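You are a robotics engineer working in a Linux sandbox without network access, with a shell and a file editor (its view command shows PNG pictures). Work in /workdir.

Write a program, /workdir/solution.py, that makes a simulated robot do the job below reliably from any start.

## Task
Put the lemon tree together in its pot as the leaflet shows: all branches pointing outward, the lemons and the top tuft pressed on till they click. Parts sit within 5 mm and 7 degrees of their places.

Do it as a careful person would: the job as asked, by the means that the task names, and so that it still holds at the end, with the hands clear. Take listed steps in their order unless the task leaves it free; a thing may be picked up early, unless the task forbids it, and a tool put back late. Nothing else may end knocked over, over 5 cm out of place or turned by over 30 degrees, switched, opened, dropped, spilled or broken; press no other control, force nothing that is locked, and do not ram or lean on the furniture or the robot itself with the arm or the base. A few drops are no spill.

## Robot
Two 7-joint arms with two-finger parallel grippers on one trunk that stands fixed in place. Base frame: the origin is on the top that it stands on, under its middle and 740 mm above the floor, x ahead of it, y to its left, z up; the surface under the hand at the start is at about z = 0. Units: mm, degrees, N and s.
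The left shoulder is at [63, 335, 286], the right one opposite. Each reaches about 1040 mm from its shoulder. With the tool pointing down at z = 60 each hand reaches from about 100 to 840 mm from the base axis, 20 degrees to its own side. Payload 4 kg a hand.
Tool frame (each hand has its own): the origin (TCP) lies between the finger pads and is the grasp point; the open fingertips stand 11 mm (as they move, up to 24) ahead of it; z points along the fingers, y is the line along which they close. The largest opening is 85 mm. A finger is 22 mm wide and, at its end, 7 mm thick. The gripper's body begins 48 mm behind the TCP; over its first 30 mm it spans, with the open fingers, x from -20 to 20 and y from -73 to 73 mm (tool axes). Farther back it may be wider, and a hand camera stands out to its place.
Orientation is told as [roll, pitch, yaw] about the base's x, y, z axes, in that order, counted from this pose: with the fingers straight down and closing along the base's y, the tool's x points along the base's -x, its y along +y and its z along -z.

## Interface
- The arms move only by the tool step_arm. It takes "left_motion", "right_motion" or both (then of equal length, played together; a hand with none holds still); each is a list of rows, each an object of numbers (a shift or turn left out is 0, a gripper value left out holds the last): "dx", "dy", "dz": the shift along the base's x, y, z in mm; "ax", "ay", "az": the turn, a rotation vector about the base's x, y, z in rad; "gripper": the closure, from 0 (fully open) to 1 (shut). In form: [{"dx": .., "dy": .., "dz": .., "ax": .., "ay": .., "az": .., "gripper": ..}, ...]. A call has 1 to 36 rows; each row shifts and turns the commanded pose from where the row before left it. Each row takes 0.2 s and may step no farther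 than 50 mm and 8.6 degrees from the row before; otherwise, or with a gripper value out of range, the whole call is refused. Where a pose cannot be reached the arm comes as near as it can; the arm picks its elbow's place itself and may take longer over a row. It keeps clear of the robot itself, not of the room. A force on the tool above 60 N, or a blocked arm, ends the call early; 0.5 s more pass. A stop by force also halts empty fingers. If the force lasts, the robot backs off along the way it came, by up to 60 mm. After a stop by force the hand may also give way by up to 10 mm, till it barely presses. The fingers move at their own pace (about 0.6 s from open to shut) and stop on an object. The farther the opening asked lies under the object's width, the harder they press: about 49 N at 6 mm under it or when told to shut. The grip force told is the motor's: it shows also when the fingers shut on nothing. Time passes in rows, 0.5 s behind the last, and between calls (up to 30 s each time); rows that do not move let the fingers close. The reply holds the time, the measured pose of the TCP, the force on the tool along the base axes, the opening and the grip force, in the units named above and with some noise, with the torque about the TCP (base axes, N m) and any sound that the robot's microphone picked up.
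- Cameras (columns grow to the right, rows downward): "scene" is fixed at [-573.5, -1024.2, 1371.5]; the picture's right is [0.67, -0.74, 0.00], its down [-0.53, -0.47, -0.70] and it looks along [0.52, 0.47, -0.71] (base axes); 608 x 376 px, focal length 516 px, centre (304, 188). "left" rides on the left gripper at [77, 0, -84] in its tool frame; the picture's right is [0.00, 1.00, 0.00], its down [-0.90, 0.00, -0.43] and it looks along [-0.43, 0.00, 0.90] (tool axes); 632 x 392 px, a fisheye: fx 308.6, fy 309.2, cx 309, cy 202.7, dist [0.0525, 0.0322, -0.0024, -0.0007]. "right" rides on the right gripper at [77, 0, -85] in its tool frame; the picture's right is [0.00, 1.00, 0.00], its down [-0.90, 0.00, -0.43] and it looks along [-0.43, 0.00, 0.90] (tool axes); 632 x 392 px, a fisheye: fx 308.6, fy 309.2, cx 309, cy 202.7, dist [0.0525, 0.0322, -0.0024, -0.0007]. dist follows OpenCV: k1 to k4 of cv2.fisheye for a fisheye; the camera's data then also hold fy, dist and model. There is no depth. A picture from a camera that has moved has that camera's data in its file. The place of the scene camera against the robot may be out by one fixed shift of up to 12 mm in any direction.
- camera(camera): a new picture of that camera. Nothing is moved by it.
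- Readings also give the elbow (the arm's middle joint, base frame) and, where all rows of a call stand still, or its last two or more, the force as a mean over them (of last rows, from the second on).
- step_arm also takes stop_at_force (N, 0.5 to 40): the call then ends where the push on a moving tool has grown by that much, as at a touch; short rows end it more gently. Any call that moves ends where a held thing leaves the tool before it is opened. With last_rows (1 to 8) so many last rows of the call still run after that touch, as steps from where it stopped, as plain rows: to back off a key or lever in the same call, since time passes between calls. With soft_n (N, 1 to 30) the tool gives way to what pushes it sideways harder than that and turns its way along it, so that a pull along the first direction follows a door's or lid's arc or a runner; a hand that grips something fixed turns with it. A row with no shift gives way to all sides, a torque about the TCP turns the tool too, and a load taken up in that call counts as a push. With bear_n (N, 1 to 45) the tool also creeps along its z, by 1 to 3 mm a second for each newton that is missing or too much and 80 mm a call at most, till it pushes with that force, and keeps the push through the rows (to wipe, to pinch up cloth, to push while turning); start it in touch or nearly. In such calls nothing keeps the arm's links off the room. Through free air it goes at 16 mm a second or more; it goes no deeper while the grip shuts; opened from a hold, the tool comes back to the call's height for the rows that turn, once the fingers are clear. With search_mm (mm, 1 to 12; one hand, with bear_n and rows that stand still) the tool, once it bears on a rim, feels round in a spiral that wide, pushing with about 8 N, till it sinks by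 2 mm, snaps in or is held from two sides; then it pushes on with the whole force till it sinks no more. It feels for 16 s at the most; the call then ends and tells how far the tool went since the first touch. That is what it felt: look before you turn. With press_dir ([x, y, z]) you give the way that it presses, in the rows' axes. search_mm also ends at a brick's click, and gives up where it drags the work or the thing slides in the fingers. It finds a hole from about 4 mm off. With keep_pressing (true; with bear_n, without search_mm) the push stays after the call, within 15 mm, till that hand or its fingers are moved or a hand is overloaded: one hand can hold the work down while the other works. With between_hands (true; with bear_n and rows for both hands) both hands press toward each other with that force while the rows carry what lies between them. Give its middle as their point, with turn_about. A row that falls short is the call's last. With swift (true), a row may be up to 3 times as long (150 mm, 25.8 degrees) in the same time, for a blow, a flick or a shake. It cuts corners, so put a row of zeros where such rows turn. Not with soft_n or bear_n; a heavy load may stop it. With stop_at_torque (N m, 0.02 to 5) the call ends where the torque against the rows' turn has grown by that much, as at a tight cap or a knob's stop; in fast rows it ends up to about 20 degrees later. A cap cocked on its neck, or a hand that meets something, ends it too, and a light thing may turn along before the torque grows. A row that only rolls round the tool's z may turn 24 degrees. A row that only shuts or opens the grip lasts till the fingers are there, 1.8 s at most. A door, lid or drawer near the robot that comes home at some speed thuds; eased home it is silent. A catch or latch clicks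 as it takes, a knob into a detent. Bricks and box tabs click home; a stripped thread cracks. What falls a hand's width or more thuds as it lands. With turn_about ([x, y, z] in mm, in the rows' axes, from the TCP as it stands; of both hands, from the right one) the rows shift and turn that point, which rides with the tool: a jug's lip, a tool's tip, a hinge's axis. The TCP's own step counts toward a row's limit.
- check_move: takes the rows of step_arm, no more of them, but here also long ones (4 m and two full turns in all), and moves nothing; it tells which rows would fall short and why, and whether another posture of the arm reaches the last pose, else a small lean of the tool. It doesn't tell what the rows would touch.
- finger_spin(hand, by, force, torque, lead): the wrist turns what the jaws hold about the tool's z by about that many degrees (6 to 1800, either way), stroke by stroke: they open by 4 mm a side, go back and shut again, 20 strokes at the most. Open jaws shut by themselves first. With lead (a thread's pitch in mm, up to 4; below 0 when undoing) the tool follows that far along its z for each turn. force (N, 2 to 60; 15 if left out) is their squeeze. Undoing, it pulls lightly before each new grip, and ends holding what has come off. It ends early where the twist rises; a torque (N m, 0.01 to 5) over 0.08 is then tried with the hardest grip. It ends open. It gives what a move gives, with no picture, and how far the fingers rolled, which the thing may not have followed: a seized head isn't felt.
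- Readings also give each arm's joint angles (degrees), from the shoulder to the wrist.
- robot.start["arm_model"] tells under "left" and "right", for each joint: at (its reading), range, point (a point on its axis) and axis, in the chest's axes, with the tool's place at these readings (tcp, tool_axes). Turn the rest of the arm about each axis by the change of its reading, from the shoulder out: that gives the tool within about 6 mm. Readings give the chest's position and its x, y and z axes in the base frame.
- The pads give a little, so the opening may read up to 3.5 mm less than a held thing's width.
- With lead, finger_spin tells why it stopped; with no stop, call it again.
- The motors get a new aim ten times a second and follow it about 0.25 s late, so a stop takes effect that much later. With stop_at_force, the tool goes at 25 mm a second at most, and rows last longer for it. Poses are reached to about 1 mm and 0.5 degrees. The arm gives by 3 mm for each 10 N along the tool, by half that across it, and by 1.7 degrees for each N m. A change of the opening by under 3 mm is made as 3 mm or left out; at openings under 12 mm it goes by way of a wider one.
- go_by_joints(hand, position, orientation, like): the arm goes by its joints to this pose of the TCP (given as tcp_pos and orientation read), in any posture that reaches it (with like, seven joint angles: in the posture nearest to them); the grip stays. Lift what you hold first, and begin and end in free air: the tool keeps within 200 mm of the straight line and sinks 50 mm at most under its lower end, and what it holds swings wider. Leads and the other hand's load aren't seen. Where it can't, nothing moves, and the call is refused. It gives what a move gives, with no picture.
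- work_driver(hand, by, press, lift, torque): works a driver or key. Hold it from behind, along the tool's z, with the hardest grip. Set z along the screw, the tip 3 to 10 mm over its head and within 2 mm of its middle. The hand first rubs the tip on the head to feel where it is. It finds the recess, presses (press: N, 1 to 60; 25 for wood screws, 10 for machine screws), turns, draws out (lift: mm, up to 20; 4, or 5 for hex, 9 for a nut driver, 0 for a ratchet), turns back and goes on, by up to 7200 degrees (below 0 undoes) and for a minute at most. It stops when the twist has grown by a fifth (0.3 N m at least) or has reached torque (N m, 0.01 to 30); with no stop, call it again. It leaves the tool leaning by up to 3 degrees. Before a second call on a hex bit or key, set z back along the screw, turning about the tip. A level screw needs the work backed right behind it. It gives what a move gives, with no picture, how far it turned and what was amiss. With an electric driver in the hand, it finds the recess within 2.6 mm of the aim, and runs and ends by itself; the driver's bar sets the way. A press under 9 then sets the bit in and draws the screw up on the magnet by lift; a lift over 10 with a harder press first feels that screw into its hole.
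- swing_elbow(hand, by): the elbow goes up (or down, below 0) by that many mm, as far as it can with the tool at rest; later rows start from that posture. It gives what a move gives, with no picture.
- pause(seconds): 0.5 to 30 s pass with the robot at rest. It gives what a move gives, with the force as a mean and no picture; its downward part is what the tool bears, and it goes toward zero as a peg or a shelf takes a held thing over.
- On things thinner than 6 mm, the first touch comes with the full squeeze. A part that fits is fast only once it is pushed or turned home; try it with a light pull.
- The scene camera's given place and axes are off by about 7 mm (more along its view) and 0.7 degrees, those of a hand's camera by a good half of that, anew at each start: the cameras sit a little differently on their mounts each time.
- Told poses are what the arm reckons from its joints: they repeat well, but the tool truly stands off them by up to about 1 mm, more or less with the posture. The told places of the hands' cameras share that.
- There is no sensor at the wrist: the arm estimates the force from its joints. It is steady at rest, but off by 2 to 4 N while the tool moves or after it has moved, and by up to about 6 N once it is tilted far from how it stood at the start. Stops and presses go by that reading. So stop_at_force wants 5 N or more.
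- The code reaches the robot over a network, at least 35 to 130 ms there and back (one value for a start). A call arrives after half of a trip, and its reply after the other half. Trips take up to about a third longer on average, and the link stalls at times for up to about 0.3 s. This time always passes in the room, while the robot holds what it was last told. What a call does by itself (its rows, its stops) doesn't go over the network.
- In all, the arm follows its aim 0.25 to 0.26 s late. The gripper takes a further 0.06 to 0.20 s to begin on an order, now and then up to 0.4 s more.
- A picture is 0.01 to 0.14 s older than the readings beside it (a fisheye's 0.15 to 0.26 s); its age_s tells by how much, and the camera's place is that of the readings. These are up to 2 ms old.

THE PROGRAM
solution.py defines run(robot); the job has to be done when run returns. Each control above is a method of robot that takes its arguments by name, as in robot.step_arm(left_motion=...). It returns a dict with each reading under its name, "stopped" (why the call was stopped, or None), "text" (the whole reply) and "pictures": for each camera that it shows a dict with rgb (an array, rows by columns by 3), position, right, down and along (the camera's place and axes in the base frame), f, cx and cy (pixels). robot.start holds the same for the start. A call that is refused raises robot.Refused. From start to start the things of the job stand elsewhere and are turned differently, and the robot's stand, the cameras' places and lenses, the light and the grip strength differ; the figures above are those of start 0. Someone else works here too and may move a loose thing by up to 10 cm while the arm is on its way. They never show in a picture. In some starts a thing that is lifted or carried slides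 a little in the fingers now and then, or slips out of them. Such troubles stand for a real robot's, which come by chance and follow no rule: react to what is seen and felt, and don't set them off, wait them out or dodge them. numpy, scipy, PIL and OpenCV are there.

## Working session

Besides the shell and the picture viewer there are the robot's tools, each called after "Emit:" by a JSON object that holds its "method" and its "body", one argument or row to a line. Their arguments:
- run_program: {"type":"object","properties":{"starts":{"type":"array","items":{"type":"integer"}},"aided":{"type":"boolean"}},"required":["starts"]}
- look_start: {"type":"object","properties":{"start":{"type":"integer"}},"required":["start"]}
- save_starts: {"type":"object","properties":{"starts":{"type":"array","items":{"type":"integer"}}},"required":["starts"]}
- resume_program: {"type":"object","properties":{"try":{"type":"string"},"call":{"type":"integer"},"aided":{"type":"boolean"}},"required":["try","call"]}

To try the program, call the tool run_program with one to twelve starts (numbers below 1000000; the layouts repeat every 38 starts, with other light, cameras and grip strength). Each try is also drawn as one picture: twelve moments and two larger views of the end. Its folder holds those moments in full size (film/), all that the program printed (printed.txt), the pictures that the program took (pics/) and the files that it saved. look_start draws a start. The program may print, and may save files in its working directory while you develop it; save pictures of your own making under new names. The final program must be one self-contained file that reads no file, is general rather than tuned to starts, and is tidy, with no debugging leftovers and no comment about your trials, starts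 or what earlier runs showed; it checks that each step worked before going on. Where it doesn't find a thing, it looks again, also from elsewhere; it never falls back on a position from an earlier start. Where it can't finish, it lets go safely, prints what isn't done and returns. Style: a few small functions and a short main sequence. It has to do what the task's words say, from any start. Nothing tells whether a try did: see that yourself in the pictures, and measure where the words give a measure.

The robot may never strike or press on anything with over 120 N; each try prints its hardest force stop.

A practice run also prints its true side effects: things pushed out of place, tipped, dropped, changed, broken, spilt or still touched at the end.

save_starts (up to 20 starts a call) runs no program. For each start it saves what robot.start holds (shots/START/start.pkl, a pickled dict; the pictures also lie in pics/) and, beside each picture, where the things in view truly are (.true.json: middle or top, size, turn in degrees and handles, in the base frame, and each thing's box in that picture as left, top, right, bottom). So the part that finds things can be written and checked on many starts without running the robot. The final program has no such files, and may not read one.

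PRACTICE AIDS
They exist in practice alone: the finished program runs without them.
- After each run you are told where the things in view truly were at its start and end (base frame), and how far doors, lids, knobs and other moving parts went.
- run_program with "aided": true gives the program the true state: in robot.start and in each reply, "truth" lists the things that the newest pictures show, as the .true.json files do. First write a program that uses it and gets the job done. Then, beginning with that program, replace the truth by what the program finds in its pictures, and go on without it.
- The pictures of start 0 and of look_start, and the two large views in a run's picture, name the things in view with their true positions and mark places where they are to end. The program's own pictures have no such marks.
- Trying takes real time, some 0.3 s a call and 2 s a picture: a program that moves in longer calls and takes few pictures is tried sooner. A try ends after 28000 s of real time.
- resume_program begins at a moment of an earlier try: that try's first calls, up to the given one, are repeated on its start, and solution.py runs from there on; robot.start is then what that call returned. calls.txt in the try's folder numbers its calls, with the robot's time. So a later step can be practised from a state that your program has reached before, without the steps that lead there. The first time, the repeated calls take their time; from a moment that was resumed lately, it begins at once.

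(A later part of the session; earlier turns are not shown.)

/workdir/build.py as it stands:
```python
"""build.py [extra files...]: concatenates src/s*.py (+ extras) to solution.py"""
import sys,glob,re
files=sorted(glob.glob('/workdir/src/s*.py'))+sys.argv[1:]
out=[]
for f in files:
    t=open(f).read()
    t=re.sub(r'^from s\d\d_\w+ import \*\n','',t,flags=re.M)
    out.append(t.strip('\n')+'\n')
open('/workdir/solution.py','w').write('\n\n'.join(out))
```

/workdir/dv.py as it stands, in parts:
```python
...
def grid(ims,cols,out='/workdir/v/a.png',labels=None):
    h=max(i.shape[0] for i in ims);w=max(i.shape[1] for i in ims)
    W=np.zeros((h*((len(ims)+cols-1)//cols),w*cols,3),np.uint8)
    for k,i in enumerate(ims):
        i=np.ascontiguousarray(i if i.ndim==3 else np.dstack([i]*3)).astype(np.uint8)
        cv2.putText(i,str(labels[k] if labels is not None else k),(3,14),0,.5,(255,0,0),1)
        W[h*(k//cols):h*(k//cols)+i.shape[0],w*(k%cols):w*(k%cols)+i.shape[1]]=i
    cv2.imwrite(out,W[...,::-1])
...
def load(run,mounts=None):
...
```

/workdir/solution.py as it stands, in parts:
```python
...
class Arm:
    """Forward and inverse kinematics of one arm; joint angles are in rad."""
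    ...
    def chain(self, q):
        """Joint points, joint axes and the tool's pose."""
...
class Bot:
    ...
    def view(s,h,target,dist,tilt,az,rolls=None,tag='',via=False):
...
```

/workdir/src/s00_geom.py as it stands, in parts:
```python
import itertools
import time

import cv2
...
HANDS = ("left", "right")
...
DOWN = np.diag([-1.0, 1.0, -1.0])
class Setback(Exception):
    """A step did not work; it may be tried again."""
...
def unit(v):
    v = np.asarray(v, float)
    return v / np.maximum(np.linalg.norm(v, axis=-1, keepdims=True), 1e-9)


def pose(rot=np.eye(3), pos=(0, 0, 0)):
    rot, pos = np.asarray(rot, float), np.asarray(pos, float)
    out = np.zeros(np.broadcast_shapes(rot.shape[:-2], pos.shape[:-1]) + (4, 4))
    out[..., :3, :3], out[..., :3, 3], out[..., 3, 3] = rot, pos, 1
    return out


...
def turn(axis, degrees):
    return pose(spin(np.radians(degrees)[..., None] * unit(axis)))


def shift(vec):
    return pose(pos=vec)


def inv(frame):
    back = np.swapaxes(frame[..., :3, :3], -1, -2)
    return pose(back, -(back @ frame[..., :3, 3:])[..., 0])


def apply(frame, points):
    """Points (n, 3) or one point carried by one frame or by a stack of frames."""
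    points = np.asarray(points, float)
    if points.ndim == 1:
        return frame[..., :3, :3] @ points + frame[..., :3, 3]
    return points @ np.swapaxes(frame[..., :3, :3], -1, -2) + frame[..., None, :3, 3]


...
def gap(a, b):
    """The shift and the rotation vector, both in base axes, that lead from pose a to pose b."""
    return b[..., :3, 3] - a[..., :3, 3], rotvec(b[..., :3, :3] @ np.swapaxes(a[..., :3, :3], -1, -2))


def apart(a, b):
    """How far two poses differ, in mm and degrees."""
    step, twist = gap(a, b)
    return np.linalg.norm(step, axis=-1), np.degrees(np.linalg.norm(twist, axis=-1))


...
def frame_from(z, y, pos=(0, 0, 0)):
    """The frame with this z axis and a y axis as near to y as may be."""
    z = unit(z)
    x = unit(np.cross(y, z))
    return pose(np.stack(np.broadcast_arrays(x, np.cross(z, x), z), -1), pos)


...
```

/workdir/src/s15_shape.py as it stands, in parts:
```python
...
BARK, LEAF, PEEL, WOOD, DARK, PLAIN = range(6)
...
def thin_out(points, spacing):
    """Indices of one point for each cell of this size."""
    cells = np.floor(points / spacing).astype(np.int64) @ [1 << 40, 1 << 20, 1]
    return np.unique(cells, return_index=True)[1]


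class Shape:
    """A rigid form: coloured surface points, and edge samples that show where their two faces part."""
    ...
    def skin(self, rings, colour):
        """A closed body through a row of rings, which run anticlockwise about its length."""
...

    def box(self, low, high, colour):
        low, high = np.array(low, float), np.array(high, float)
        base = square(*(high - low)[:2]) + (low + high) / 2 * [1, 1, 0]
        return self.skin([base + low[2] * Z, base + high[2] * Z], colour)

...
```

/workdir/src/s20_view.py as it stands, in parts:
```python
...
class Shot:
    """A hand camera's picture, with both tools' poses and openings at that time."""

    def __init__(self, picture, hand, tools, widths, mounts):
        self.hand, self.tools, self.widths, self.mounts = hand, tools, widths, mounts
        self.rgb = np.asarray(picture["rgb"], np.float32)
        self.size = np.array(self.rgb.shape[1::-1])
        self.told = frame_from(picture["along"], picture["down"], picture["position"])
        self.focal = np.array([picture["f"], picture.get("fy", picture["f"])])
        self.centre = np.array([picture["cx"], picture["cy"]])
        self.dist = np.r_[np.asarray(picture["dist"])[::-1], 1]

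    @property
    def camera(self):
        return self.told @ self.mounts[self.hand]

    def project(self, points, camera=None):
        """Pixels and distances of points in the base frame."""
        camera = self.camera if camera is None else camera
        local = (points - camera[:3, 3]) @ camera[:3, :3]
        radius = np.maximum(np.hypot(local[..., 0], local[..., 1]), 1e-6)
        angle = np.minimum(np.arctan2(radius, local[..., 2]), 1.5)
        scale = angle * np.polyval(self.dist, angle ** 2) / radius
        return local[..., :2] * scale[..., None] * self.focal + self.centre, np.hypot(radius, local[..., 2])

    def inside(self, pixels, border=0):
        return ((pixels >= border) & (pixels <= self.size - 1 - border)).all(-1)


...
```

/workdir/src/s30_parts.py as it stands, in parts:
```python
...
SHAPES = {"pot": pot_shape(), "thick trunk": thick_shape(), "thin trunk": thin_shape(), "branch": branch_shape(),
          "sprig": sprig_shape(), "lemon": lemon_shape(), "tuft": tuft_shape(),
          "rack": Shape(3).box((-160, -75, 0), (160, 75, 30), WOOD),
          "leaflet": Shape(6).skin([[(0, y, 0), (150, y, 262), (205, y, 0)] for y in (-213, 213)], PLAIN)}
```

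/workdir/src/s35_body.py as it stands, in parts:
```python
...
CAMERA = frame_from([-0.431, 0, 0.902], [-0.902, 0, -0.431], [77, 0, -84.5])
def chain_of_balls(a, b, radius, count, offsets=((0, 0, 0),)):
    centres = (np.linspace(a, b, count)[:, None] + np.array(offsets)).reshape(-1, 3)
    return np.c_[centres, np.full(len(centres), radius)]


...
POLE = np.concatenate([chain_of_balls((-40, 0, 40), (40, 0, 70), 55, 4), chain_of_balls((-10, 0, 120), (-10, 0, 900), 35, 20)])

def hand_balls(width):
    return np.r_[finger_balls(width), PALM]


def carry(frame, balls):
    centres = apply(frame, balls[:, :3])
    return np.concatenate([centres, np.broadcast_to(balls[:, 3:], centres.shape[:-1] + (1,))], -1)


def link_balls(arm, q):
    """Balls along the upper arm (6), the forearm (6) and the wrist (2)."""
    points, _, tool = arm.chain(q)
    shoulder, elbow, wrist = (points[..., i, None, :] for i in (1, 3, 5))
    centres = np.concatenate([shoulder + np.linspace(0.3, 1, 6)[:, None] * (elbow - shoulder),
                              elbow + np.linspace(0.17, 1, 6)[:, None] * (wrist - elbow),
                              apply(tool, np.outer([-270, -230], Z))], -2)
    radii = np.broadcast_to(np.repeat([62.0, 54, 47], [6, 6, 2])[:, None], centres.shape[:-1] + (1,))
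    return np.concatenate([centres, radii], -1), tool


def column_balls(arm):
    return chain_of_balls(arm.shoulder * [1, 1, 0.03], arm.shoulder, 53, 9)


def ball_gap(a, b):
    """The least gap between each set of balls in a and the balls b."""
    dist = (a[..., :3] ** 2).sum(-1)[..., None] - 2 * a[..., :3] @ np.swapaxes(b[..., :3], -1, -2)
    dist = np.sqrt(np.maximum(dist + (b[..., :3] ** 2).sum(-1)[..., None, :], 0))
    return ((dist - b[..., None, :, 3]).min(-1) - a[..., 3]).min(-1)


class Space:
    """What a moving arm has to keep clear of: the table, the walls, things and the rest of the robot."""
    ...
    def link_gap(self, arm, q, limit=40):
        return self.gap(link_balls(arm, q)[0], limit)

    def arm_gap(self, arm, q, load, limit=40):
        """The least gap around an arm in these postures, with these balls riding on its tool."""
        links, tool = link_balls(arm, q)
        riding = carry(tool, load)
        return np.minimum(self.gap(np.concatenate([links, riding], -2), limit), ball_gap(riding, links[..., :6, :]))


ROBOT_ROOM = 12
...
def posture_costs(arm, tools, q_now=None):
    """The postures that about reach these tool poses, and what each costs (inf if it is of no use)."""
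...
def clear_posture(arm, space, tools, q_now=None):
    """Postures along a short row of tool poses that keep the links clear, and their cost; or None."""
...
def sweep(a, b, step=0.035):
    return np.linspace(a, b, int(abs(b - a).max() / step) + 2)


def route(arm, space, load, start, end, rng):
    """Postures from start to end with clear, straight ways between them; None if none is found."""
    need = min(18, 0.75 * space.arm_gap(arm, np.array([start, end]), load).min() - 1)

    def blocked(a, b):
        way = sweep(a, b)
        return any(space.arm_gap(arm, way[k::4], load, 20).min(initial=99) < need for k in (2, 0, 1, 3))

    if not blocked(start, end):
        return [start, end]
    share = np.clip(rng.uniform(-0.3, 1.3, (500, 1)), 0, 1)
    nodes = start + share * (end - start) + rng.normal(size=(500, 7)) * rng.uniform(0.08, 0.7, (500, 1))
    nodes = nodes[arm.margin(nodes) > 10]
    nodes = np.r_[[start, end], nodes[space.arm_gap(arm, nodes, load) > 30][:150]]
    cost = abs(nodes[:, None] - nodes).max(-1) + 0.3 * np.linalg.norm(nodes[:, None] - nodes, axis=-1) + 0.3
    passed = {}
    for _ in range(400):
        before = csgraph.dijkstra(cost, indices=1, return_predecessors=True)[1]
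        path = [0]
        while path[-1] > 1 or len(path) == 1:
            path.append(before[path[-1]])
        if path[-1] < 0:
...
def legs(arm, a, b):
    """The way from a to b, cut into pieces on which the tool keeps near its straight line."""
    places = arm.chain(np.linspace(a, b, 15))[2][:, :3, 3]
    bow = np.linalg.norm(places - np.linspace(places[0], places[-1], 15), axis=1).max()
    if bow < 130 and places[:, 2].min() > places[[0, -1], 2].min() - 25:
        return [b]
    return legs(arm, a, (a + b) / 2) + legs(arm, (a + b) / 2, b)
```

View /workdir/v/a.png

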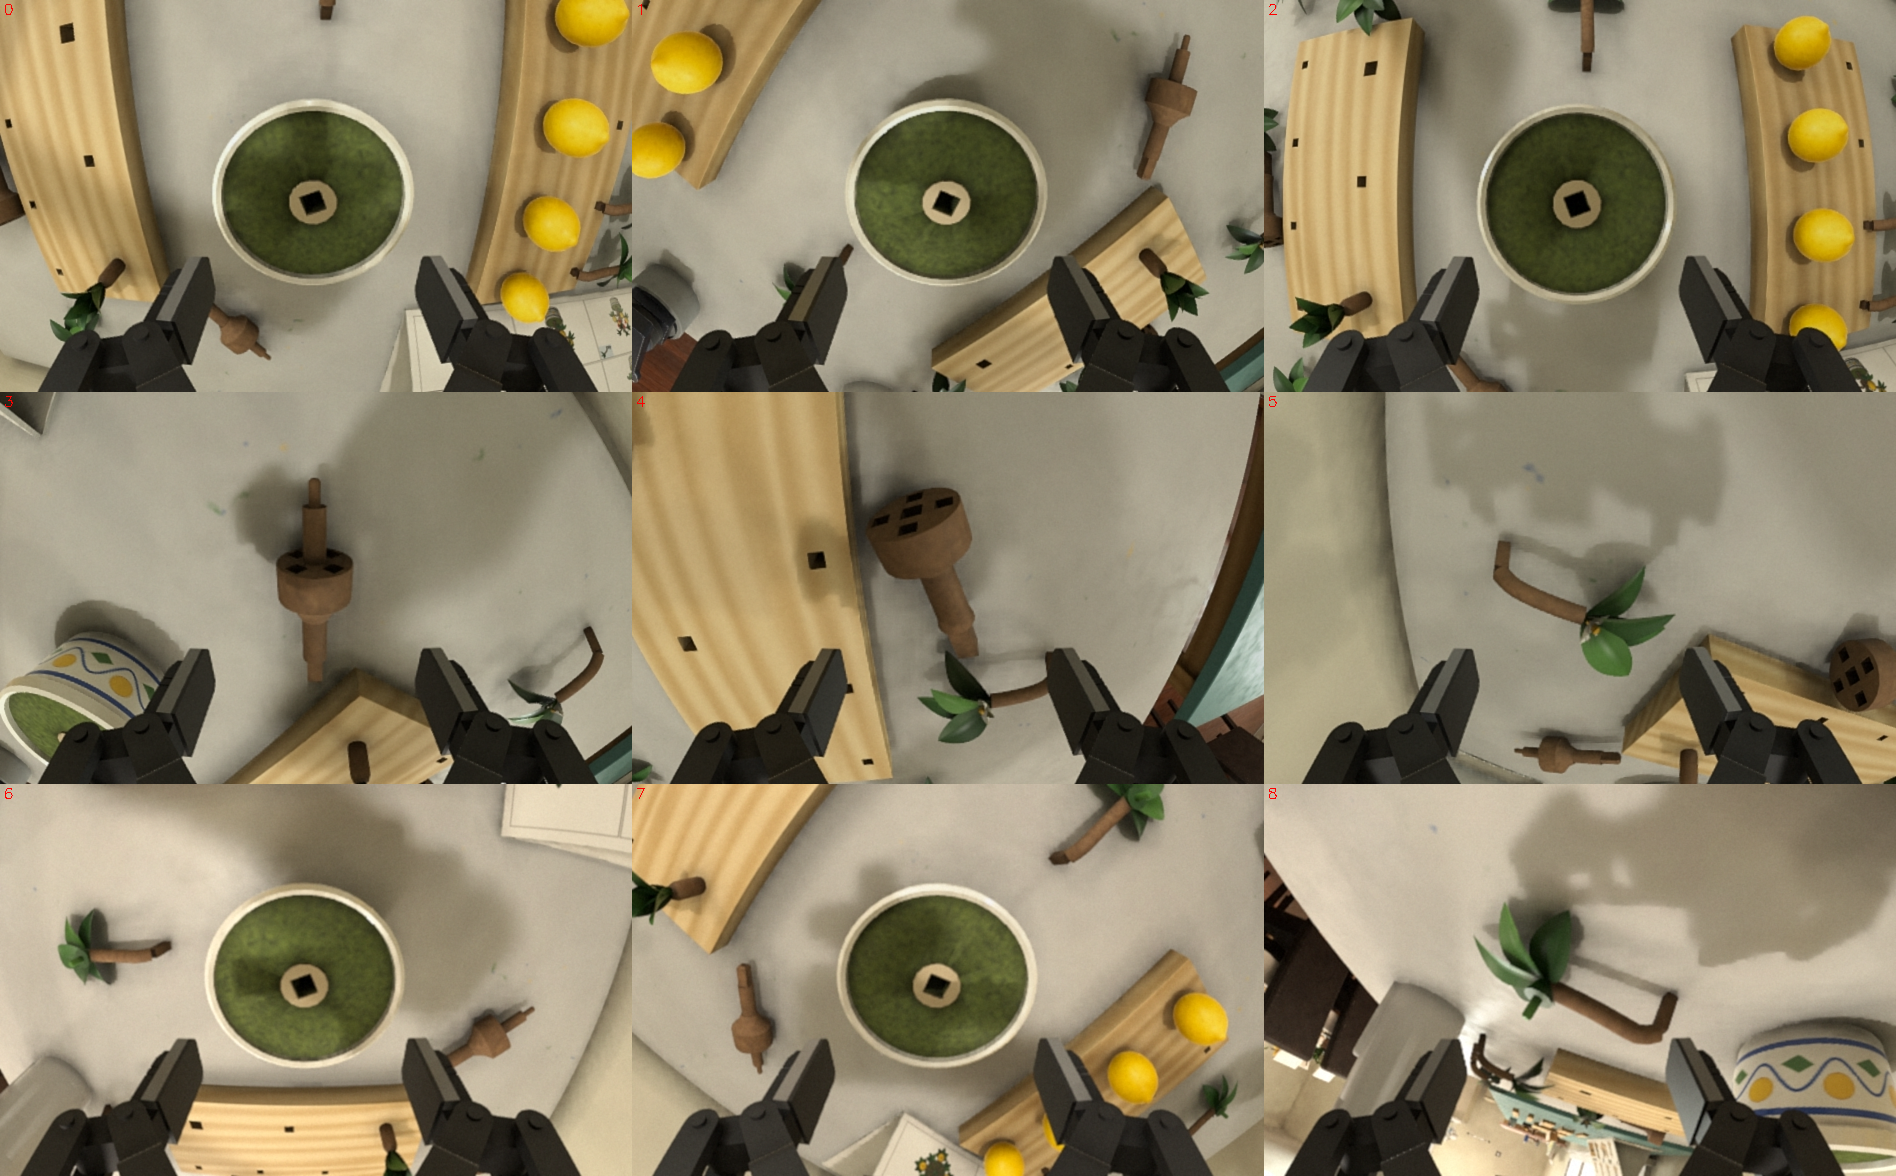

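```bash
cd /workdir && df -h . | tail -1 && cat > t1.py <<'E'
from dv import *
from s35_body import *
ims=[]
for k in (0,3,7,12):
    s=pickle.load(open(f'shots/{k}/start.pkl','rb')); p=s['pictures']['scene']
    R=np.array([p['right'],p['down'],p['along']]); o=np.array(p['position'])
    print(k,o.round(),s['left_tcp_pos'],s['right_tcp_pos'])
    im=cv2.resize(p['rgb'],None,fx=1.5,fy=1.5)
    def pr(P):
        l=(P-o)@R.T; return (l[...,:2]/l[...,2:]*p['f']+[p['cx'],p['cy']])*1.5, p['f']/l[...,2]*1.5
    if k==0:
        for uv in ((190,222),(185,210),(130,140),(75,75),(70,35),(90,15)):
            d=np.r_[(np.array(uv)-[p['cx'],p['cy']])/p['f'],1]@R; print(uv,(o-d*o[1]/d[1]).round())
    P2=np.concatenate([chain_of_balls((-35,0,45),(25,0,45),58,3),chain_of_balls((-10,0,100),(-310,0,600),30,20),chain_of_balls((-310,0,600),(-270,0,760),45,4)])
    uv,sc=pr(P2[:,:3])
    for u,r in zip(uv,sc*P2[:,3]): cv2.circle(im,tuple(u.astype(int)),int(r),(255,0,0),1)
    ims.append(im)
grid(ims,2)
E
python3 t1.py
```

```text
/dev/vda        252G  1.6G   80G   2% /
0 [ -574. -1024.  1372.] [459.2, 24.9, 364.9] [483.9, -380.3, 349.6]
(190, 222) [ 7.  0. 87.]
(185, 210) [ -0.   0. 151.]
(130, 140) [-107.    0.  508.]
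(75, 75) [-184.    0.  741.]
(70, 35) [-165.    0.  829.]
(90, 15) [-109.    0.  853.]
3 [ -80. -129. 1474.] [395.3, 235.2, 291.3] [362.5, -100.0, 353.3]
7 [100. 917. 855.] [455.2, 508.6, 349.2] [372.7, 50.9, 250.7]
12 [-331.  363.  682.] [456.3, 52.5, 380.9] [346.4, -302.3, 366.3]
```

View /workdir/v/a.png

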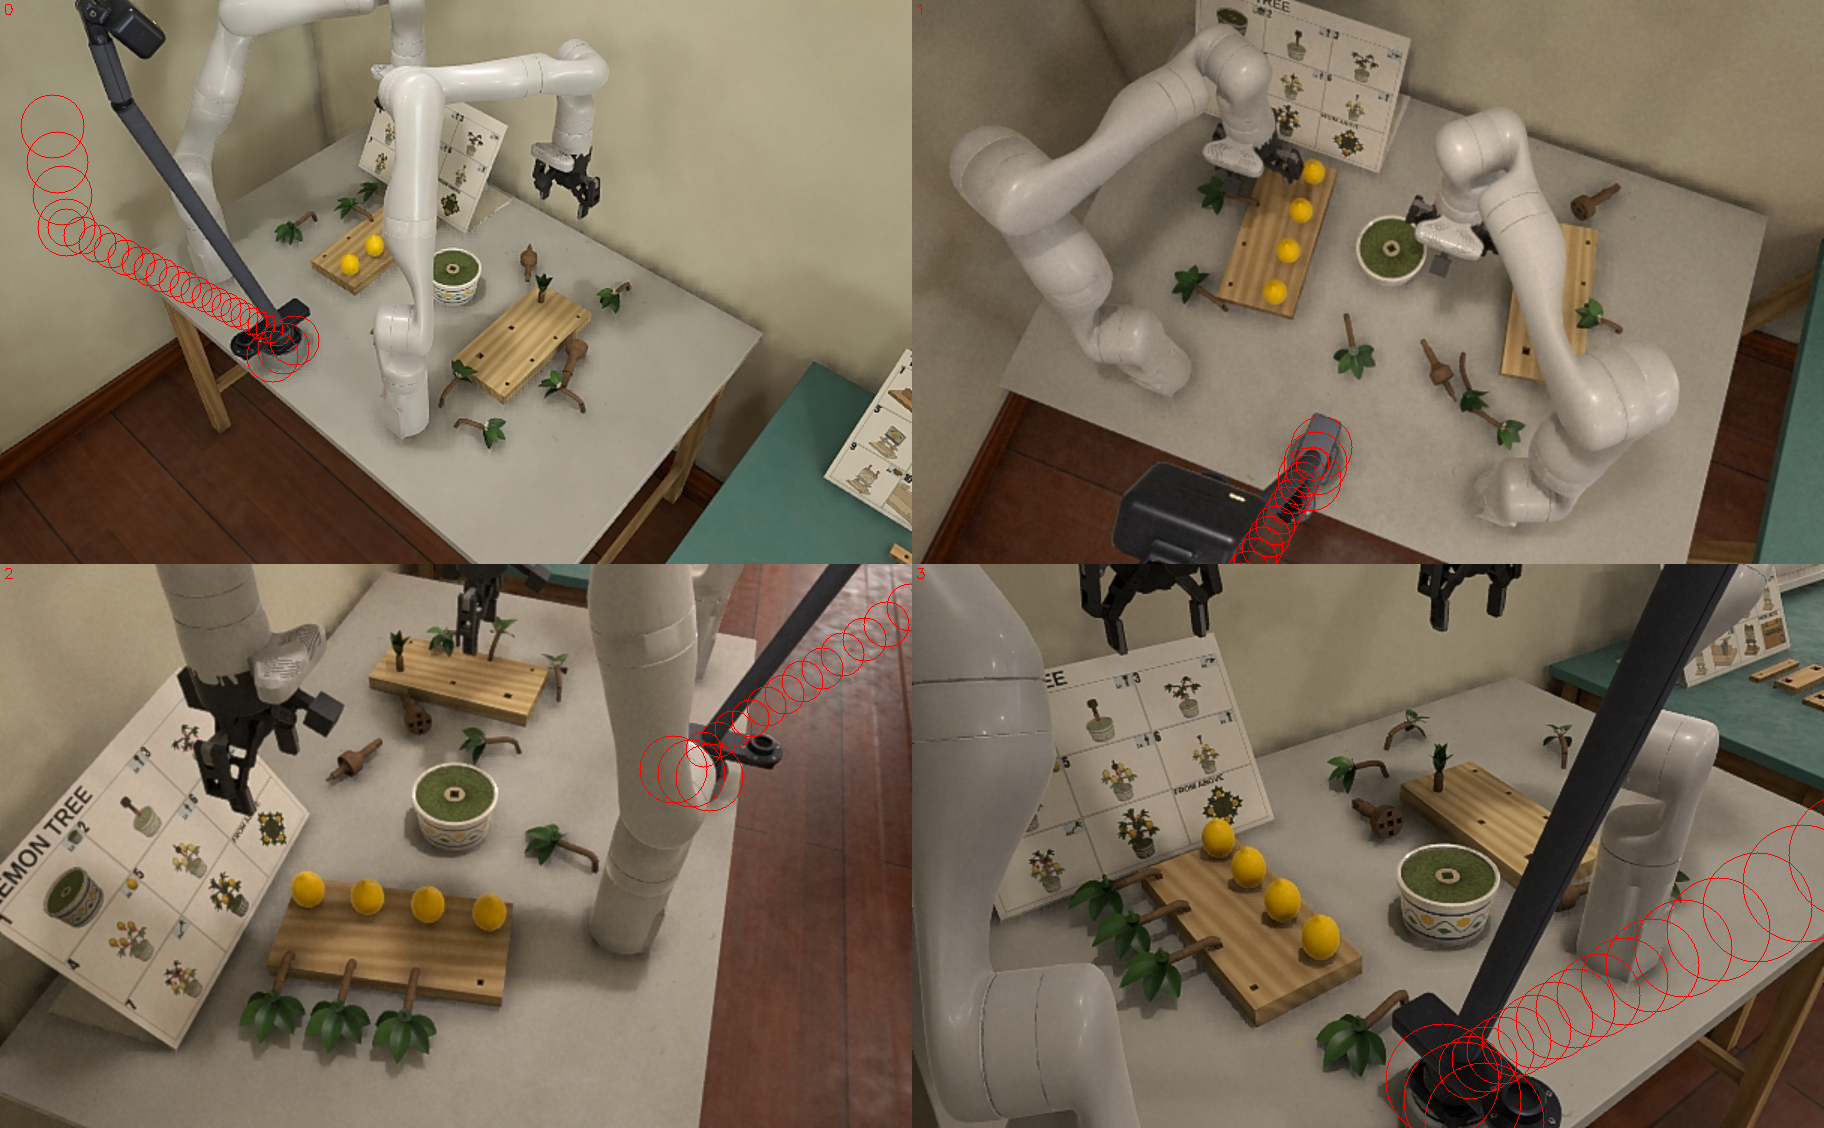

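```bash
cd /workdir && python3 - <<'E'
import re
p='src/s35_body.py'; t=open(p).read()
old=t[t.index('POLE = '):t.index('\n\n\ndef hand_balls')]
new='''POLE = np.concatenate([chain_of_balls((-70, 0, 60), (0, 0, 50), 48, 3), chain_of_balls((15, 0, 110), (65, 0, 120), 35, 3),
                       chain_of_balls((0, 0, 140), (-184, 0, 741), 30, 18), chain_of_balls((-184, 0, 760), (-110, 0, 850), 60, 3)])'''
t=t.replace(old,new)
open(p,'w').write(t)
p='src/s30_parts.py'; t=open(p).read()
t=t.replace('''"leaflet": Shape(6).skin([[(0, y, 0), (150, y, 262), (205, y, 0)] for y in (-213, 213)], PLAIN)}''',
'''"leaflet": Shape(6).skin([[(578, y, 0), (728, y, 262), (783, y, 0)] for y in (-213, 213)], PLAIN),
          "unseen": Shape(12).skin([[(-80, y, 0), (-80, y, 140), (658, y, 140), (728, y, 262), (783, y, 0)]
                                    for y in (-900, 900)], PLAIN)}''')
open(p,'w').write(t)
p='src/s15_shape.py'; t=open(p).read()
t=t.replace('''    def box(self''','''    @functools.cached_property
    def balls(self):
        centres = self.points[thin_out(self.points, 6)]
        return np.c_[centres, np.full(len(centres), 2.5)]

    def box(self''')
open(p,'w').write(t)
p='src/s00_geom.py'; t=open(p).read()
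t=t.replace('import itertools\nimport time\n','import functools\nimport itertools\n')
open(p,'w').write(t)
E
cat > src/s40_cell.py <<'E'
from s35_body import *


# ---------------------------------------------------------------- the robot and what it knows

class Thing:
    """A part or fixture. Its frame is in the base frame or, while it is held, in that hand's tool frame."""

    def __init__(self, kind, frame, shape=None):
        self.kind, self.frame, self.shape = kind, frame, shape or SHAPES[kind]
        self.hand, self.seated = None, False

    def placed(self, tools):
        return tools[self.hand] @ self.frame if self.hand else self.frame

    def middle(self):
        return apply(self.frame, self.shape.points.mean(0))


def other(hand):
    return HANDS[hand == "left"]


class Cell:
    """The robot's readings, the things around it, and its moves."""

    def __init__(self, robot):
        self.robot, self.reading, self.rng = robot, robot.start, np.random.default_rng(1)
        self.arms = {hand: Arm(robot.start["arm_model"][hand], robot.start["chest position"]) for hand in HANDS}
        self.mounts = {hand: np.eye(4) for hand in HANDS}
        self.things, self.corner = [Thing("unseen", np.eye(4))], np.array([795.0, 520.0])

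    def call(self, control, **arguments):
        try:
            self.reading = getattr(self.robot, control)(**arguments)
        except self.robot.Refused as refusal:
            raise Setback(f"{control} was refused: {refusal}") from None
        return self.reading["stopped"]

    def tool(self, hand):
        rot = Rotation.from_euler("xyz", self.reading[hand + "_orientation"], degrees=True).as_matrix()
        return pose(rot @ DOWN, self.reading[hand + "_tcp_pos"])

    def tools(self):
        return {hand: self.tool(hand) for hand in HANDS}

    def joints(self, hand):
        return np.radians(self.reading[hand + "_joint angles"])

    def width(self, hand):
        return float(np.clip(self.reading[hand + "_grip_width"], 0, 85))

    def held(self, hand):
        return next((thing for thing in self.things if thing.hand == hand), None)

    def load(self, hand):
        """The balls that ride on a tool: its hand and what that holds."""
        thing = self.held(hand)
        return np.concatenate([hand_balls(self.width(hand))] + ([carry(thing.frame, thing.shape.balls)] if thing else []))

    def body(self, hand, q=None):
        links, tool = link_balls(self.arms[hand], self.joints(hand) if q is None else q)
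        return np.r_[links, carry(tool, self.load(hand))]

    def space(self, hand, without=(), alone=False):
        """What this hand's arm has to keep clear of; alone leaves the other arm out."""
        points = [apply(thing.frame, thing.shape.points) for thing in self.things if not thing.hand and thing not in without]
        balls = [POLE] + [column_balls(arm) for arm in self.arms.values()] + ([] if alone else [self.body(other(hand))])
        return Space(np.concatenate(points), np.concatenate(balls), self.corner)

    def snap(self, hand):
        self.call("pause", seconds=0.5)
        picture = self.robot.camera(camera=hand)["pictures"][hand]
        return Shot(picture, hand, self.tools(), {h: self.load(h) for h in HANDS}, self.mounts)

    def rows(self, hand, rows, **options):
        return self.call("step_arm", **{hand + "_motion": rows}, **options)

    def glide(self, hand, target, pace=30.0, **options):
        """Moves the tool straight to the target, at this many mm a row; tells why it stopped, if it did."""
        step, twist = gap(self.tool(hand), target)
        count = int(np.clip(np.ceil(max(np.linalg.norm(step) / pace, np.degrees(np.linalg.norm(twist)) / 6)), 1, 36))
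        row = dict(zip(("dx", "dy", "dz", "ax", "ay", "az"), (np.r_[step, twist] / count).tolist()))
        return self.rows(hand, [row] * count, **options)

    def grip(self, hand, width):
        self.rows(hand, [{"gripper": float(np.clip(1 - width / 85, 0, 1))}])

    def travel(self, hand, goal):
        """Takes the arm to this posture on a clear way, parking the other arm if that blocks it."""
        arm, load = self.arms[hand], self.load(hand)
        way = None
        if ball_gap(self.body(hand, goal), self.body(other(hand))) > ROBOT_ROOM + 10:
            way = route(arm, self.space(hand), load, self.joints(hand), goal, self.rng)
        if way is None:
            self.park(other(hand))
            way = route(arm, self.space(hand), load, self.joints(hand), goal, self.rng)
        self.follow(hand, way)

    def follow(self, hand, way):
        if way is None:
            raise Setback(f"no clear way for the {hand} arm")
        arm = self.arms[hand]
        for q in itertools.chain.from_iterable(legs(arm, a, b) for a, b in zip(way, way[1:])):
            tool = arm.chain(q)[2]
            angles = Rotation.from_matrix(tool[:3, :3] @ DOWN).as_euler("xyz", degrees=True)
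            stop = self.call("go_by_joints", hand=hand, position=tool[:3, 3].tolist(), orientation=angles.tolist(),
                             like=np.degrees(q).tolist())
            if stop or apart(self.tool(hand), tool)[0] > 10:
                raise Setback(f"the {hand} arm did not arrive: {stop}")

    def park(self, hand):
        """Draws the arm back, high over its own side of the table."""
        arm, side = self.arms[hand], 1 if hand == "left" else -1
        tools = shift([260, side * 400, 430]) @ turn(Z, np.arange(0, 360, 30)) @ pose(DOWN)
        q, cost = posture_costs(arm, tools, self.joints(hand))
        space, load = self.space(hand), self.load(hand)
        for i, k in zip(*np.unravel_index(np.argsort(cost, None)[:30], cost.shape)):
            if np.isfinite(cost[i, k]) and space.arm_gap(arm, q[i, k], load) > 15:
                return self.follow(hand, route(arm, space, load, self.joints(hand), q[i, k], self.rng))
        raise Setback(f"no room to park the {hand} arm")
E
cat > src/s60_look.py <<'E'
from s40_cell import *


# ---------------------------------------------------------------- going to look

def share_in_sight(space, eye, points):
    """The share of these points that nothing hides from the eye."""
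    rays = unit(eye - points)[:, None]
    marks = points[:, None] + np.arange(9, np.linalg.norm(eye - points[0]), 3.0)[:, None] * rays
    hidden = (space.tree.query(marks, distance_upper_bound=2.2)[0] < 2.2).any(1)
    return 1 - (hidden | (ball_gap(np.concatenate([marks, 0 * marks[..., :1]], -1), space.balls) < 0)).mean()


def viewpoint(cell, hand, points, distance, dislike, alone=False):
    """A posture from which the hand's camera sees the points, and its cost. dislike rates the camera's bearings."""
    arm, target, count = cell.arms[hand], np.mean(points, 0), 4000
    bearings = unit(cell.rng.normal(size=(count, 3)))
    bearings[:, 2] = abs(bearings[:, 2])
    stretch = cell.rng.uniform(0, 1, count) ** 2
    places = target + (distance * (1 + 0.7 * stretch))[:, None] * bearings
    tools = frame_from(-bearings, cell.rng.normal(size=(count, 3)), places) @ turn(X, -3) @ inv(CAMERA)
    cost = dislike(bearings) + 2.5 * stretch
    order = np.argsort(cost)[:1200]
    tools, places, cost = tools[order], places[order], cost[order]
    total = cost + posture_costs(arm, tools, cell.joints(hand))[1].min(1)
    space, load, best = cell.space(hand, alone=alone), cell.load(hand), (None, np.inf)
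    order = np.argsort(total)[:min(400, np.isfinite(total).sum())]
    for i in order[space.gap(carry(tools[order], load), 16) > 15]:
        if total[i] >= best[1]:
            break
        hidden = 8 * (1 - share_in_sight(space, places[i], points))
        found = total[i] + hidden < best[1] and clear_posture(arm, space, tools[i, None], cell.joints(hand))
        if found and cost[i] + hidden + found[1] < best[1]:
            best = found[0][0], cost[i] + hidden + found[1]
    return best


def look(cell, hands, points, distance, dislike):
    """Takes a picture of the points with whichever of these hands gets the better view."""
    choices = [(*viewpoint(cell, hand, points, distance, dislike, not cell.held(other(hand))), hand) for hand in hands]
    q, _, hand = min(choices, key=lambda choice: choice[1])
    if q is None:
        raise Setback("no place to look from")
    cell.travel(hand, q)
    return cell.snap(hand)


def near_to(bearing, degrees):
    """A dislike that grows as bearings leave this one."""
    return lambda bearings: (np.degrees(np.arccos(np.clip(bearings @ unit(bearing), -1, 1))) / degrees) ** 2


def survey(cell):
    """Pictures of the whole table from above."""
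    shots = []
    for hand, side in zip(HANDS, (1, -1)):
        for x, y, lean in SURVEY:
            shots.append(look(cell, [hand], [np.array([x, side * y, 0.0])], 390, near_to((*(lean * np.array([1, side])), 1), 10)))
    return shots


SURVEY = ((520, 120, (-0.2, 0)), (520, 380, (-0.2, 0)), (480, 620, (-0.2, -0.45)),
          (140, 600, (0.2, -0.35)), (230, 360, (0.2, 0)), (140, 130, (0.2, 0)))
E
python3 - <<'E'
p='/workdir/src/s20_view.py'; t=open(p).read()
t=t.replace('''with both tools' poses and openings at that time''','''with both tools' poses and what rode on them at that time''').replace('widths','loads')
open(p,'w').write(t)
E
cat > exp/devlog.py <<'E'
# ---- development wrapper: logs every call and shot
import pickle, time, traceback, os
np.set_printoptions(precision=2, suppress=True, linewidth=170)
def _pack(r):
    r = dict(r)
    if r.get('pictures'):
        r['pictures'] = {k: dict(p, rgb=cv2.imencode('.png', np.asarray(p['rgb']))[1]) for k, p in r['pictures'].items()}
    return r
class Logged:
    def __init__(s, robot):
        s._r, s.start, s.Refused, s.n = robot, robot.start, robot.Refused, 0
        s.f = open('log.pkl', 'wb'); pickle.dump(('start', {}, _pack(robot.start)), s.f); s.truth = robot.start.get('truth'); s.w0 = time.time(); s.wait = 0
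    def __getattr__(s, name):
        def call(**kw):
            s.n += 1; w = time.time()
            try: r = getattr(s._r, name)(**kw)
            except s.Refused as e:
                pickle.dump((name, kw, str(e)), s.f); s.f.flush(); print('REFUSED', s.n, name, e); raise
            s.wait += time.time() - w
            pickle.dump((name, kw, _pack(r)), s.f); s.f.flush()
            if r.get('truth'): s.truth = r['truth']
            return r
        return call
_snap = Cell.snap
def _logged_snap(cell, hand):
    shot = _snap(cell, hand); shot.n = cell.robot.n
    with open('shots.pkl', 'ab') as f:
        pickle.dump(dict(n=shot.n, hand=hand, tools=shot.tools, loads=shot.loads, mounts=dict(cell.mounts), truth=cell.robot.truth,
                         things=[(t.kind, t.frame, t.hand, t.seated) for t in cell.things], joints={h: cell.joints(h) for h in HANDS}), f)
    return shot
Cell.snap = _logged_snap
def note(cell, *a):
    print(f"[{cell.robot.n} t={cell.reading['t']:.0f} real={time.time()-cell.robot.w0:.0f} cpu={time.process_time():.0f}]", *a, flush=True)
E
cat > exp/e3.py <<'E'
def run(robot):
    cell = Cell(Logged(robot))
    print(time.time())
    shots = survey(cell); note(cell, 'survey')
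    pot = [t for t in robot.start['truth'] if 'pot' in t['name']] or [t for t in cell.robot.truth if 'pot' in t['name']]
    for s in pickle_all('shots.pkl'):
        pot += [t for t in s['truth'] if 'pot' in t['name']]
    c = np.array(pot[0]['centre'], float); c[2] = 74.5
    for hand in HANDS:
        for az in (0, 120, 240):
            try: look(cell, [hand], [c], 230, near_to(apply(turn(Z, az + 60 * (hand == 'left')), (0.6, 0, 1)), 14))
            except Setback as e: note(cell, hand, az, e)
    note(cell, 'done')
def pickle_all(p):
    out = []
    with open(p, 'rb') as f:
        while True:
            try: out.append(pickle.load(f))
            except EOFError: return out
E
cat > sim.py <<'E'
"""dev: kinematic stand-in for the robot, to try planners offline"""
import pickle, numpy as np
class Refused(Exception): pass
class Fake:
    Refused=Refused
    def __init__(s,k,mod):
        import json,glob
        s.m=mod; s.start=pickle.load(open(f'/workdir/shots/{k}/start.pkl','rb'))
        T={}
        for f in glob.glob(f'/workdir/shots/{k}/pics/*.true.json'):
            for t in json.load(open(f))['things']: T[(t['name'],tuple(t['centre']))]=t
        s.start['truth']=list(T.values()); s.r=dict(s.start); s.r['pictures']={}
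        s.arms={h:mod.Arm(s.start['arm_model'][h],s.start['chest position']) for h in mod.HANDS}
    def set(s,h,q):
        m=s.m; T=s.arms[h].chain(q)[2]; s.r=dict(s.r)
        s.r[h+'_joint angles']=np.degrees(q).tolist(); s.r[h+'_tcp_pos']=T[:3,3].tolist()
        s.r[h+'_orientation']=m.Rotation.from_matrix(T[:3,:3]@m.DOWN).as_euler('xyz',degrees=True).tolist()
    def go_by_joints(s,hand,position,orientation,like):
        dq=np.abs(np.array(like)-s.r[hand+'_joint angles']).max()
        s.set(hand,np.radians(like)); s.r['t']+=.6+dq/18.5; return s.r
    def pause(s,seconds): s.r=dict(s.r); s.r['t']+=seconds+.5; return s.r
    def camera(s,camera): return dict(pictures={camera:s.start['pictures'][camera]},truth=s.start['truth'])
E
python3 build.py exp/devlog.py exp/e3.py && mkdir -p tmp && cd tmp && cat > ../t2.py <<'E'
import sys,os; sys.path.insert(0,'/workdir')
import solution as S, sim
for k in map(int,sys.argv[1:]):
    if os.path.exists('shots.pkl'): os.remove('shots.pkl')
    S.run(sim.Fake(k,S))
E
python3 ../t2.py 0 3 7
```

```text
1798810876.5258741Traceback (most recent call last):
  File "/workdir/tmp/../t2.py", line 5, in <module>
    S.run(sim.Fake(k,S))
    ~~~~~^^^^^^^^^^^^^^^
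  File "/workdir/solution.py", line 845, in run
    shots = survey(cell); note(cell, 'survey')
  File "/workdir/solution.py", line 799, in survey
    shots.append(look(cell, [hand], [np.array([x, side * y, 0.0])], 390, near_to((*(lean * np.array([1, side])), 1), 10)))
                 ~~~~^^^^^^^^^^^^^^^^^^^^^^^^^^^^^^^^^^^^^^^^^^^^^^^^^^^^^^^^^^^^^^^^^^^^^^^^^^^^^^^^^^^^^^^^^^^^^^^^^^^^
  File "/workdir/solution.py", line 781, in look
    choices = [(*viewpoint(cell, hand, points, distance, dislike, not cell.held(other(hand))), hand) for hand in hands]
                 ~~~~~~~~~^^^^^^^^^^^^^^^^^^^^^^^^^^^^^^^^^^^^^^^^^^^^^^^^^^^^^^^^^^^^^^^^^^^
  File "/workdir/solution.py", line 772, in viewpoint
    hidden = 8 * (1 - share_in_sight(space, places[i], points))
                      ~~~~~~~~~~~~~~^^^^^^^^^^^^^^^^^^^^^^^^^^
  File "/workdir/solution.py", line 750, in share_in_sight
    marks = points[:, None] + np.arange(9, np.linalg.norm(eye - points[0]), 3.0)[:, None] * rays
            ~~~~~~^^^^^^^^^
TypeError: list indices must be integers or slices, not tuple
```

```bash
cd /workdir && python3 - <<'E'
p='/workdir/src/s60_look.py'; t=open(p).read()
t=t[:t.index('def survey')]+'''def survey(cell):
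    """Pictures of the whole table from above."""
    views = ((490, 120, -0.2, 0), (490, 380, -0.2, 0), (470, 520, -0.2, -0.45),
             (190, 520, 0.2, -0.4), (260, 360, 0.2, 0), (170, 130, 0.2, 0))
    return [look(cell, [hand], np.array([[x, side * y, 150.0]]), 265, near_to((lean_x, side * lean_y, 1), 10))
            for hand, side in zip(HANDS, (1, -1)) for x, y, lean_x, lean_y in views]
'''
open(p,'w').write(t)
E
sed -i 's/look(cell, \[hand\], \[c\], 230/look(cell, [hand], c[None] + [0, 0, 75], 165/' exp/e3.py
python3 build.py exp/devlog.py exp/e3.py && cd tmp && python3 ../t2.py 0 3 7; python3 -c "
import pickle
f=open('shots.pkl','rb')
import numpy as np
np.set_printoptions(precision=0,suppress=True,linewidth=170)
while 1:
    try: s=pickle.load(f)
    except EOFError: break
    print(s['n'],s['hand'],s['tools'][s['hand']][:3,3],np.degrees(s['joints'][s['hand']]))
"
```

```text
1798810887.3690526Traceback (most recent call last):
  File "/workdir/tmp/../t2.py", line 5, in <module>
    S.run(sim.Fake(k,S))
    ~~~~~^^^^^^^^^^^^^^^
  File "/workdir/solution.py", line 840, in run
    shots = survey(cell); note(cell, 'survey')
  File "/workdir/solution.py", line 798, in survey
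    return [look(cell, [hand], np.array([[x, side * y, 150.0]]), 265, near_to((lean_x, side * lean_y, 1), 10))
            ~~~~^^^^^^^^^^^^^^^^^^^^^^^^^^^^^^^^^^^^^^^^^^^^^^^^^^^^^^^^^^^^^^^^^^^^^^^^^^^^^^^^^^^^^^^^^^^^^^
  File "/workdir/solution.py", line 784, in look
    raise Setback("no place to look from")
solution.Setback: no place to look from
Traceback (most recent call last):
  File "<string>", line 3, in <module>
    f=open('shots.pkl','rb')
FileNotFoundError: [Errno 2] No such file or directory: 'shots.pkl'
```

```bash
cd /workdir && python3 - <<'E'
p='/workdir/src/s35_body.py'; t=open(p).read()
t=t.replace("np.linspace(0.3, 1, 6)[:, None] * (elbow - shoulder)","np.r_[0.2, np.linspace(0.42, 1, 5)][:, None] * (elbow - shoulder)")
t=t.replace("self.gap(link_balls(arm, q)[0], limit)","self.gap(link_balls(arm, q)[0][..., 1:, :], limit)")
t=t.replace("        return np.minimum(self.gap(np.concatenate([links, riding], -2), limit), ball_gap(riding, links[..., :6, :]))",
"        around = self.gap(np.concatenate([links[..., 1:, :], riding], -2), limit)\n        return np.minimum(around, ball_gap(riding, links[..., :6, :]))")
open(p,'w').write(t)
E
cat > showlog.py <<'E'
import pickle,sys
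import numpy as np
np.set_printoptions(precision=0,suppress=True,linewidth=170)
f=open(sys.argv[1],'rb')
while 1:
    try: s=pickle.load(f)
    except EOFError: break
    print(s['n'],s['hand'],s['tools'][s['hand']][:3,3],np.degrees(s['joints'][s['hand']]))
E
python3 build.py exp/devlog.py exp/e3.py && cd tmp && python3 ../t2.py 0 3 7; python3 ../showlog.py shots.pkl
```

```text
1798810902.7067788
[36 t=40 real=1 cpu=2] survey
[58 t=76 real=3 cpu=3] done
1798810905.5400953
[36 t=37 real=1 cpu=5] survey
[56 t=66 real=3 cpu=6] done
1798810908.0877771Traceback (most recent call last):
  File "/workdir/tmp/../t2.py", line 5, in <module>
    S.run(sim.Fake(k,S))
    ~~~~~^^^^^^^^^^^^^^^
  File "/workdir/solution.py", line 841, in run
    shots = survey(cell); note(cell, 'survey')
  File "/workdir/solution.py", line 799, in survey
    return [look(cell, [hand], np.array([[x, side * y, 150.0]]), 265, near_to((lean_x, side * lean_y, 1), 10))
            ~~~~^^^^^^^^^^^^^^^^^^^^^^^^^^^^^^^^^^^^^^^^^^^^^^^^^^^^^^^^^^^^^^^^^^^^^^^^^^^^^^^^^^^^^^^^^^^^^^
  File "/workdir/solution.py", line 786, in look
    cell.travel(hand, q)
    ~~~~~~~~~~~^^^^^^^^^
  File "/workdir/solution.py", line 720, in travel
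    self.follow(hand, way)
    ~~~~~~~~~~~^^^^^^^^^^^
  File "/workdir/solution.py", line 724, in follow
    raise Setback(f"no clear way for the {hand} arm")
solution.Setback: no clear way for the left arm
Traceback (most recent call last):
  File "/workdir/tmp/../showlog.py", line 4, in <module>
    f=open(sys.argv[1],'rb')
FileNotFoundError: [Errno 2] No such file or directory: 'shots.pkl'
```

```bash
cd /workdir && python3 - <<'E'
p='/workdir/src/s35_body.py'; t=open(p).read()
old=t[t.index("    need = min(18, 0.75"):t.index("    if not blocked(start, end):")]
new='''    ends = np.array([start, end])
    end_gaps = space.arm_gap(arm, ends, load)

    def blocked(a, b):
        way = sweep(a, b)
        need = np.minimum(18, (end_gaps - 2 + 50 * abs(way[:, None] - ends).max(-1)).min(-1))
        return any((space.arm_gap(arm, way[k::4], load, 20) < need[k::4]).any() for k in (2, 0, 1, 3) if k < len(way))

'''
t=t.replace(old,new).replace("np.r_[[start, end], nodes[","np.r_[ends, nodes[")
open(p,'w').write(t)
p='/workdir/src/s40_cell.py'; t=open(p).read()
t=t.replace('''        self.things, self.corner = [Thing("unseen", np.eye(4))], np.array([795.0, 520.0])
''','''        self.things = [Thing("unseen", np.eye(4))]
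        self.corner = np.array([795, max(520, self.body("left")[:, [1, 3]].sum(1).max())])
''')
open(p,'w').write(t)
E
python3 build.py exp/devlog.py exp/e3.py && cd tmp && python3 ../t2.py $(seq 0 19) 2>&1 | grep -v '^179'; python3 ../showlog.py shots.pkl
```

```text
[37 t=42 real=2 cpu=2] survey
[58 t=76 real=3 cpu=3] done
[37 t=39 real=1 cpu=5] survey
[59 t=73 real=3 cpu=6] done
[37 t=42 real=1 cpu=7] survey
[58 t=77 real=3 cpu=9] done
[37 t=39 real=2 cpu=11] survey
[57 t=73 real=3 cpu=12] done
[37 t=40 real=1 cpu=13] survey
[58 t=72 real=3 cpu=15] done
[37 t=39 real=1 cpu=16] survey
[59 t=71 real=3 cpu=18] done
[37 t=39 real=1 cpu=19] survey
[60 t=73 real=3 cpu=21] done
[37 t=42 real=1 cpu=22] survey
[57 t=75 real=3 cpu=23] done
[37 t=38 real=2 cpu=25] survey
[59 t=72 real=3 cpu=26] done
[37 t=42 real=1 cpu=28] survey
[59 t=75 real=3 cpu=30] done
[37 t=41 real=2 cpu=31] survey
[58 t=73 real=3 cpu=33] done
[37 t=41 real=1 cpu=34] survey
[59 t=73 real=3 cpu=35] done
[37 t=41 real=1 cpu=37] survey
[59 t=74 real=3 cpu=38] done
[37 t=42 real=1 cpu=39] survey
[58 t=74 real=3 cpu=41] done
[37 t=41 real=1 cpu=42] survey
[58 t=79 real=3 cpu=43] done
[37 t=42 real=1 cpu=45] survey
[59 t=79 real=3 cpu=46] done
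[37 t=40 real=2 cpu=48] survey
[58 t=73 real=3 cpu=49] done
[37 t=42 real=1 cpu=51] survey
[58 t=74 real=3 cpu=52] done
[37 t=41 real=1 cpu=54] survey
[58 t=74 real=3 cpu=55] done
[37 t=41 real=1 cpu=56] survey
[60 t=76 real=3 cpu=58] done
4 left [456.  85. 306.] [  47.   25.    0.   80.   24.   83. -135.]
7 left [487. 361. 311.] [  26.   22.   32.   82.    2.   83. -133.]
10 left [438. 416. 277.] [  53.   20.   39.  113.   41.   63. -150.]
13 left [260. 445. 288.] [  44.   17.   45.  114.   23.   85. -132.]
16 left [324. 346. 302.] [  33.   19.   38.   96.    2.   97. -133.]
19 left [205.  97. 313.] [  58.   14.    0.   94.   -0.   96. -155.]
22 right [ 475. -136.  312.] [ 17.  17.   0.  87. -13.  72. 110.]
25 right [ 488. -389.  312.] [-14.  22.   0.  78.  -8.  87. 147.]
28 right [ 478. -491.  311.] [-18.  24.   0.  76.   4.  86. 137.]
31 right [ 231. -490.  307.] [-32.  -1.   0. 110.   9.  83. 117.]
34 right [ 308. -383.  311.] [-23.  11.   0.  99.  -8.  94. 127.]
37 right [ 205. -169.  308.] [ 11.  -8.   0. 121. -25.  80. 108.]
40 left [427. 137. 205.] [  27.   38.   23.   82.  -28.   91. -142.]
44 left [342.  94. 205.] [  95.   25.   33.  115.   32.   56. -150.]
48 left [363.  90. 200.] [  58.   32.    0.   94.   26.   79. -101.]
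52 right [414.  91. 197.] [ 30.  46.   0.  72. -38.  80.  64.]
56 right [370. 127. 218.] [76. 38. 22. 72.  1. 71. 32.]
60 right [392.  76. 190.] [ 30.  27.   0. 117. 102. -38. -19.]
```

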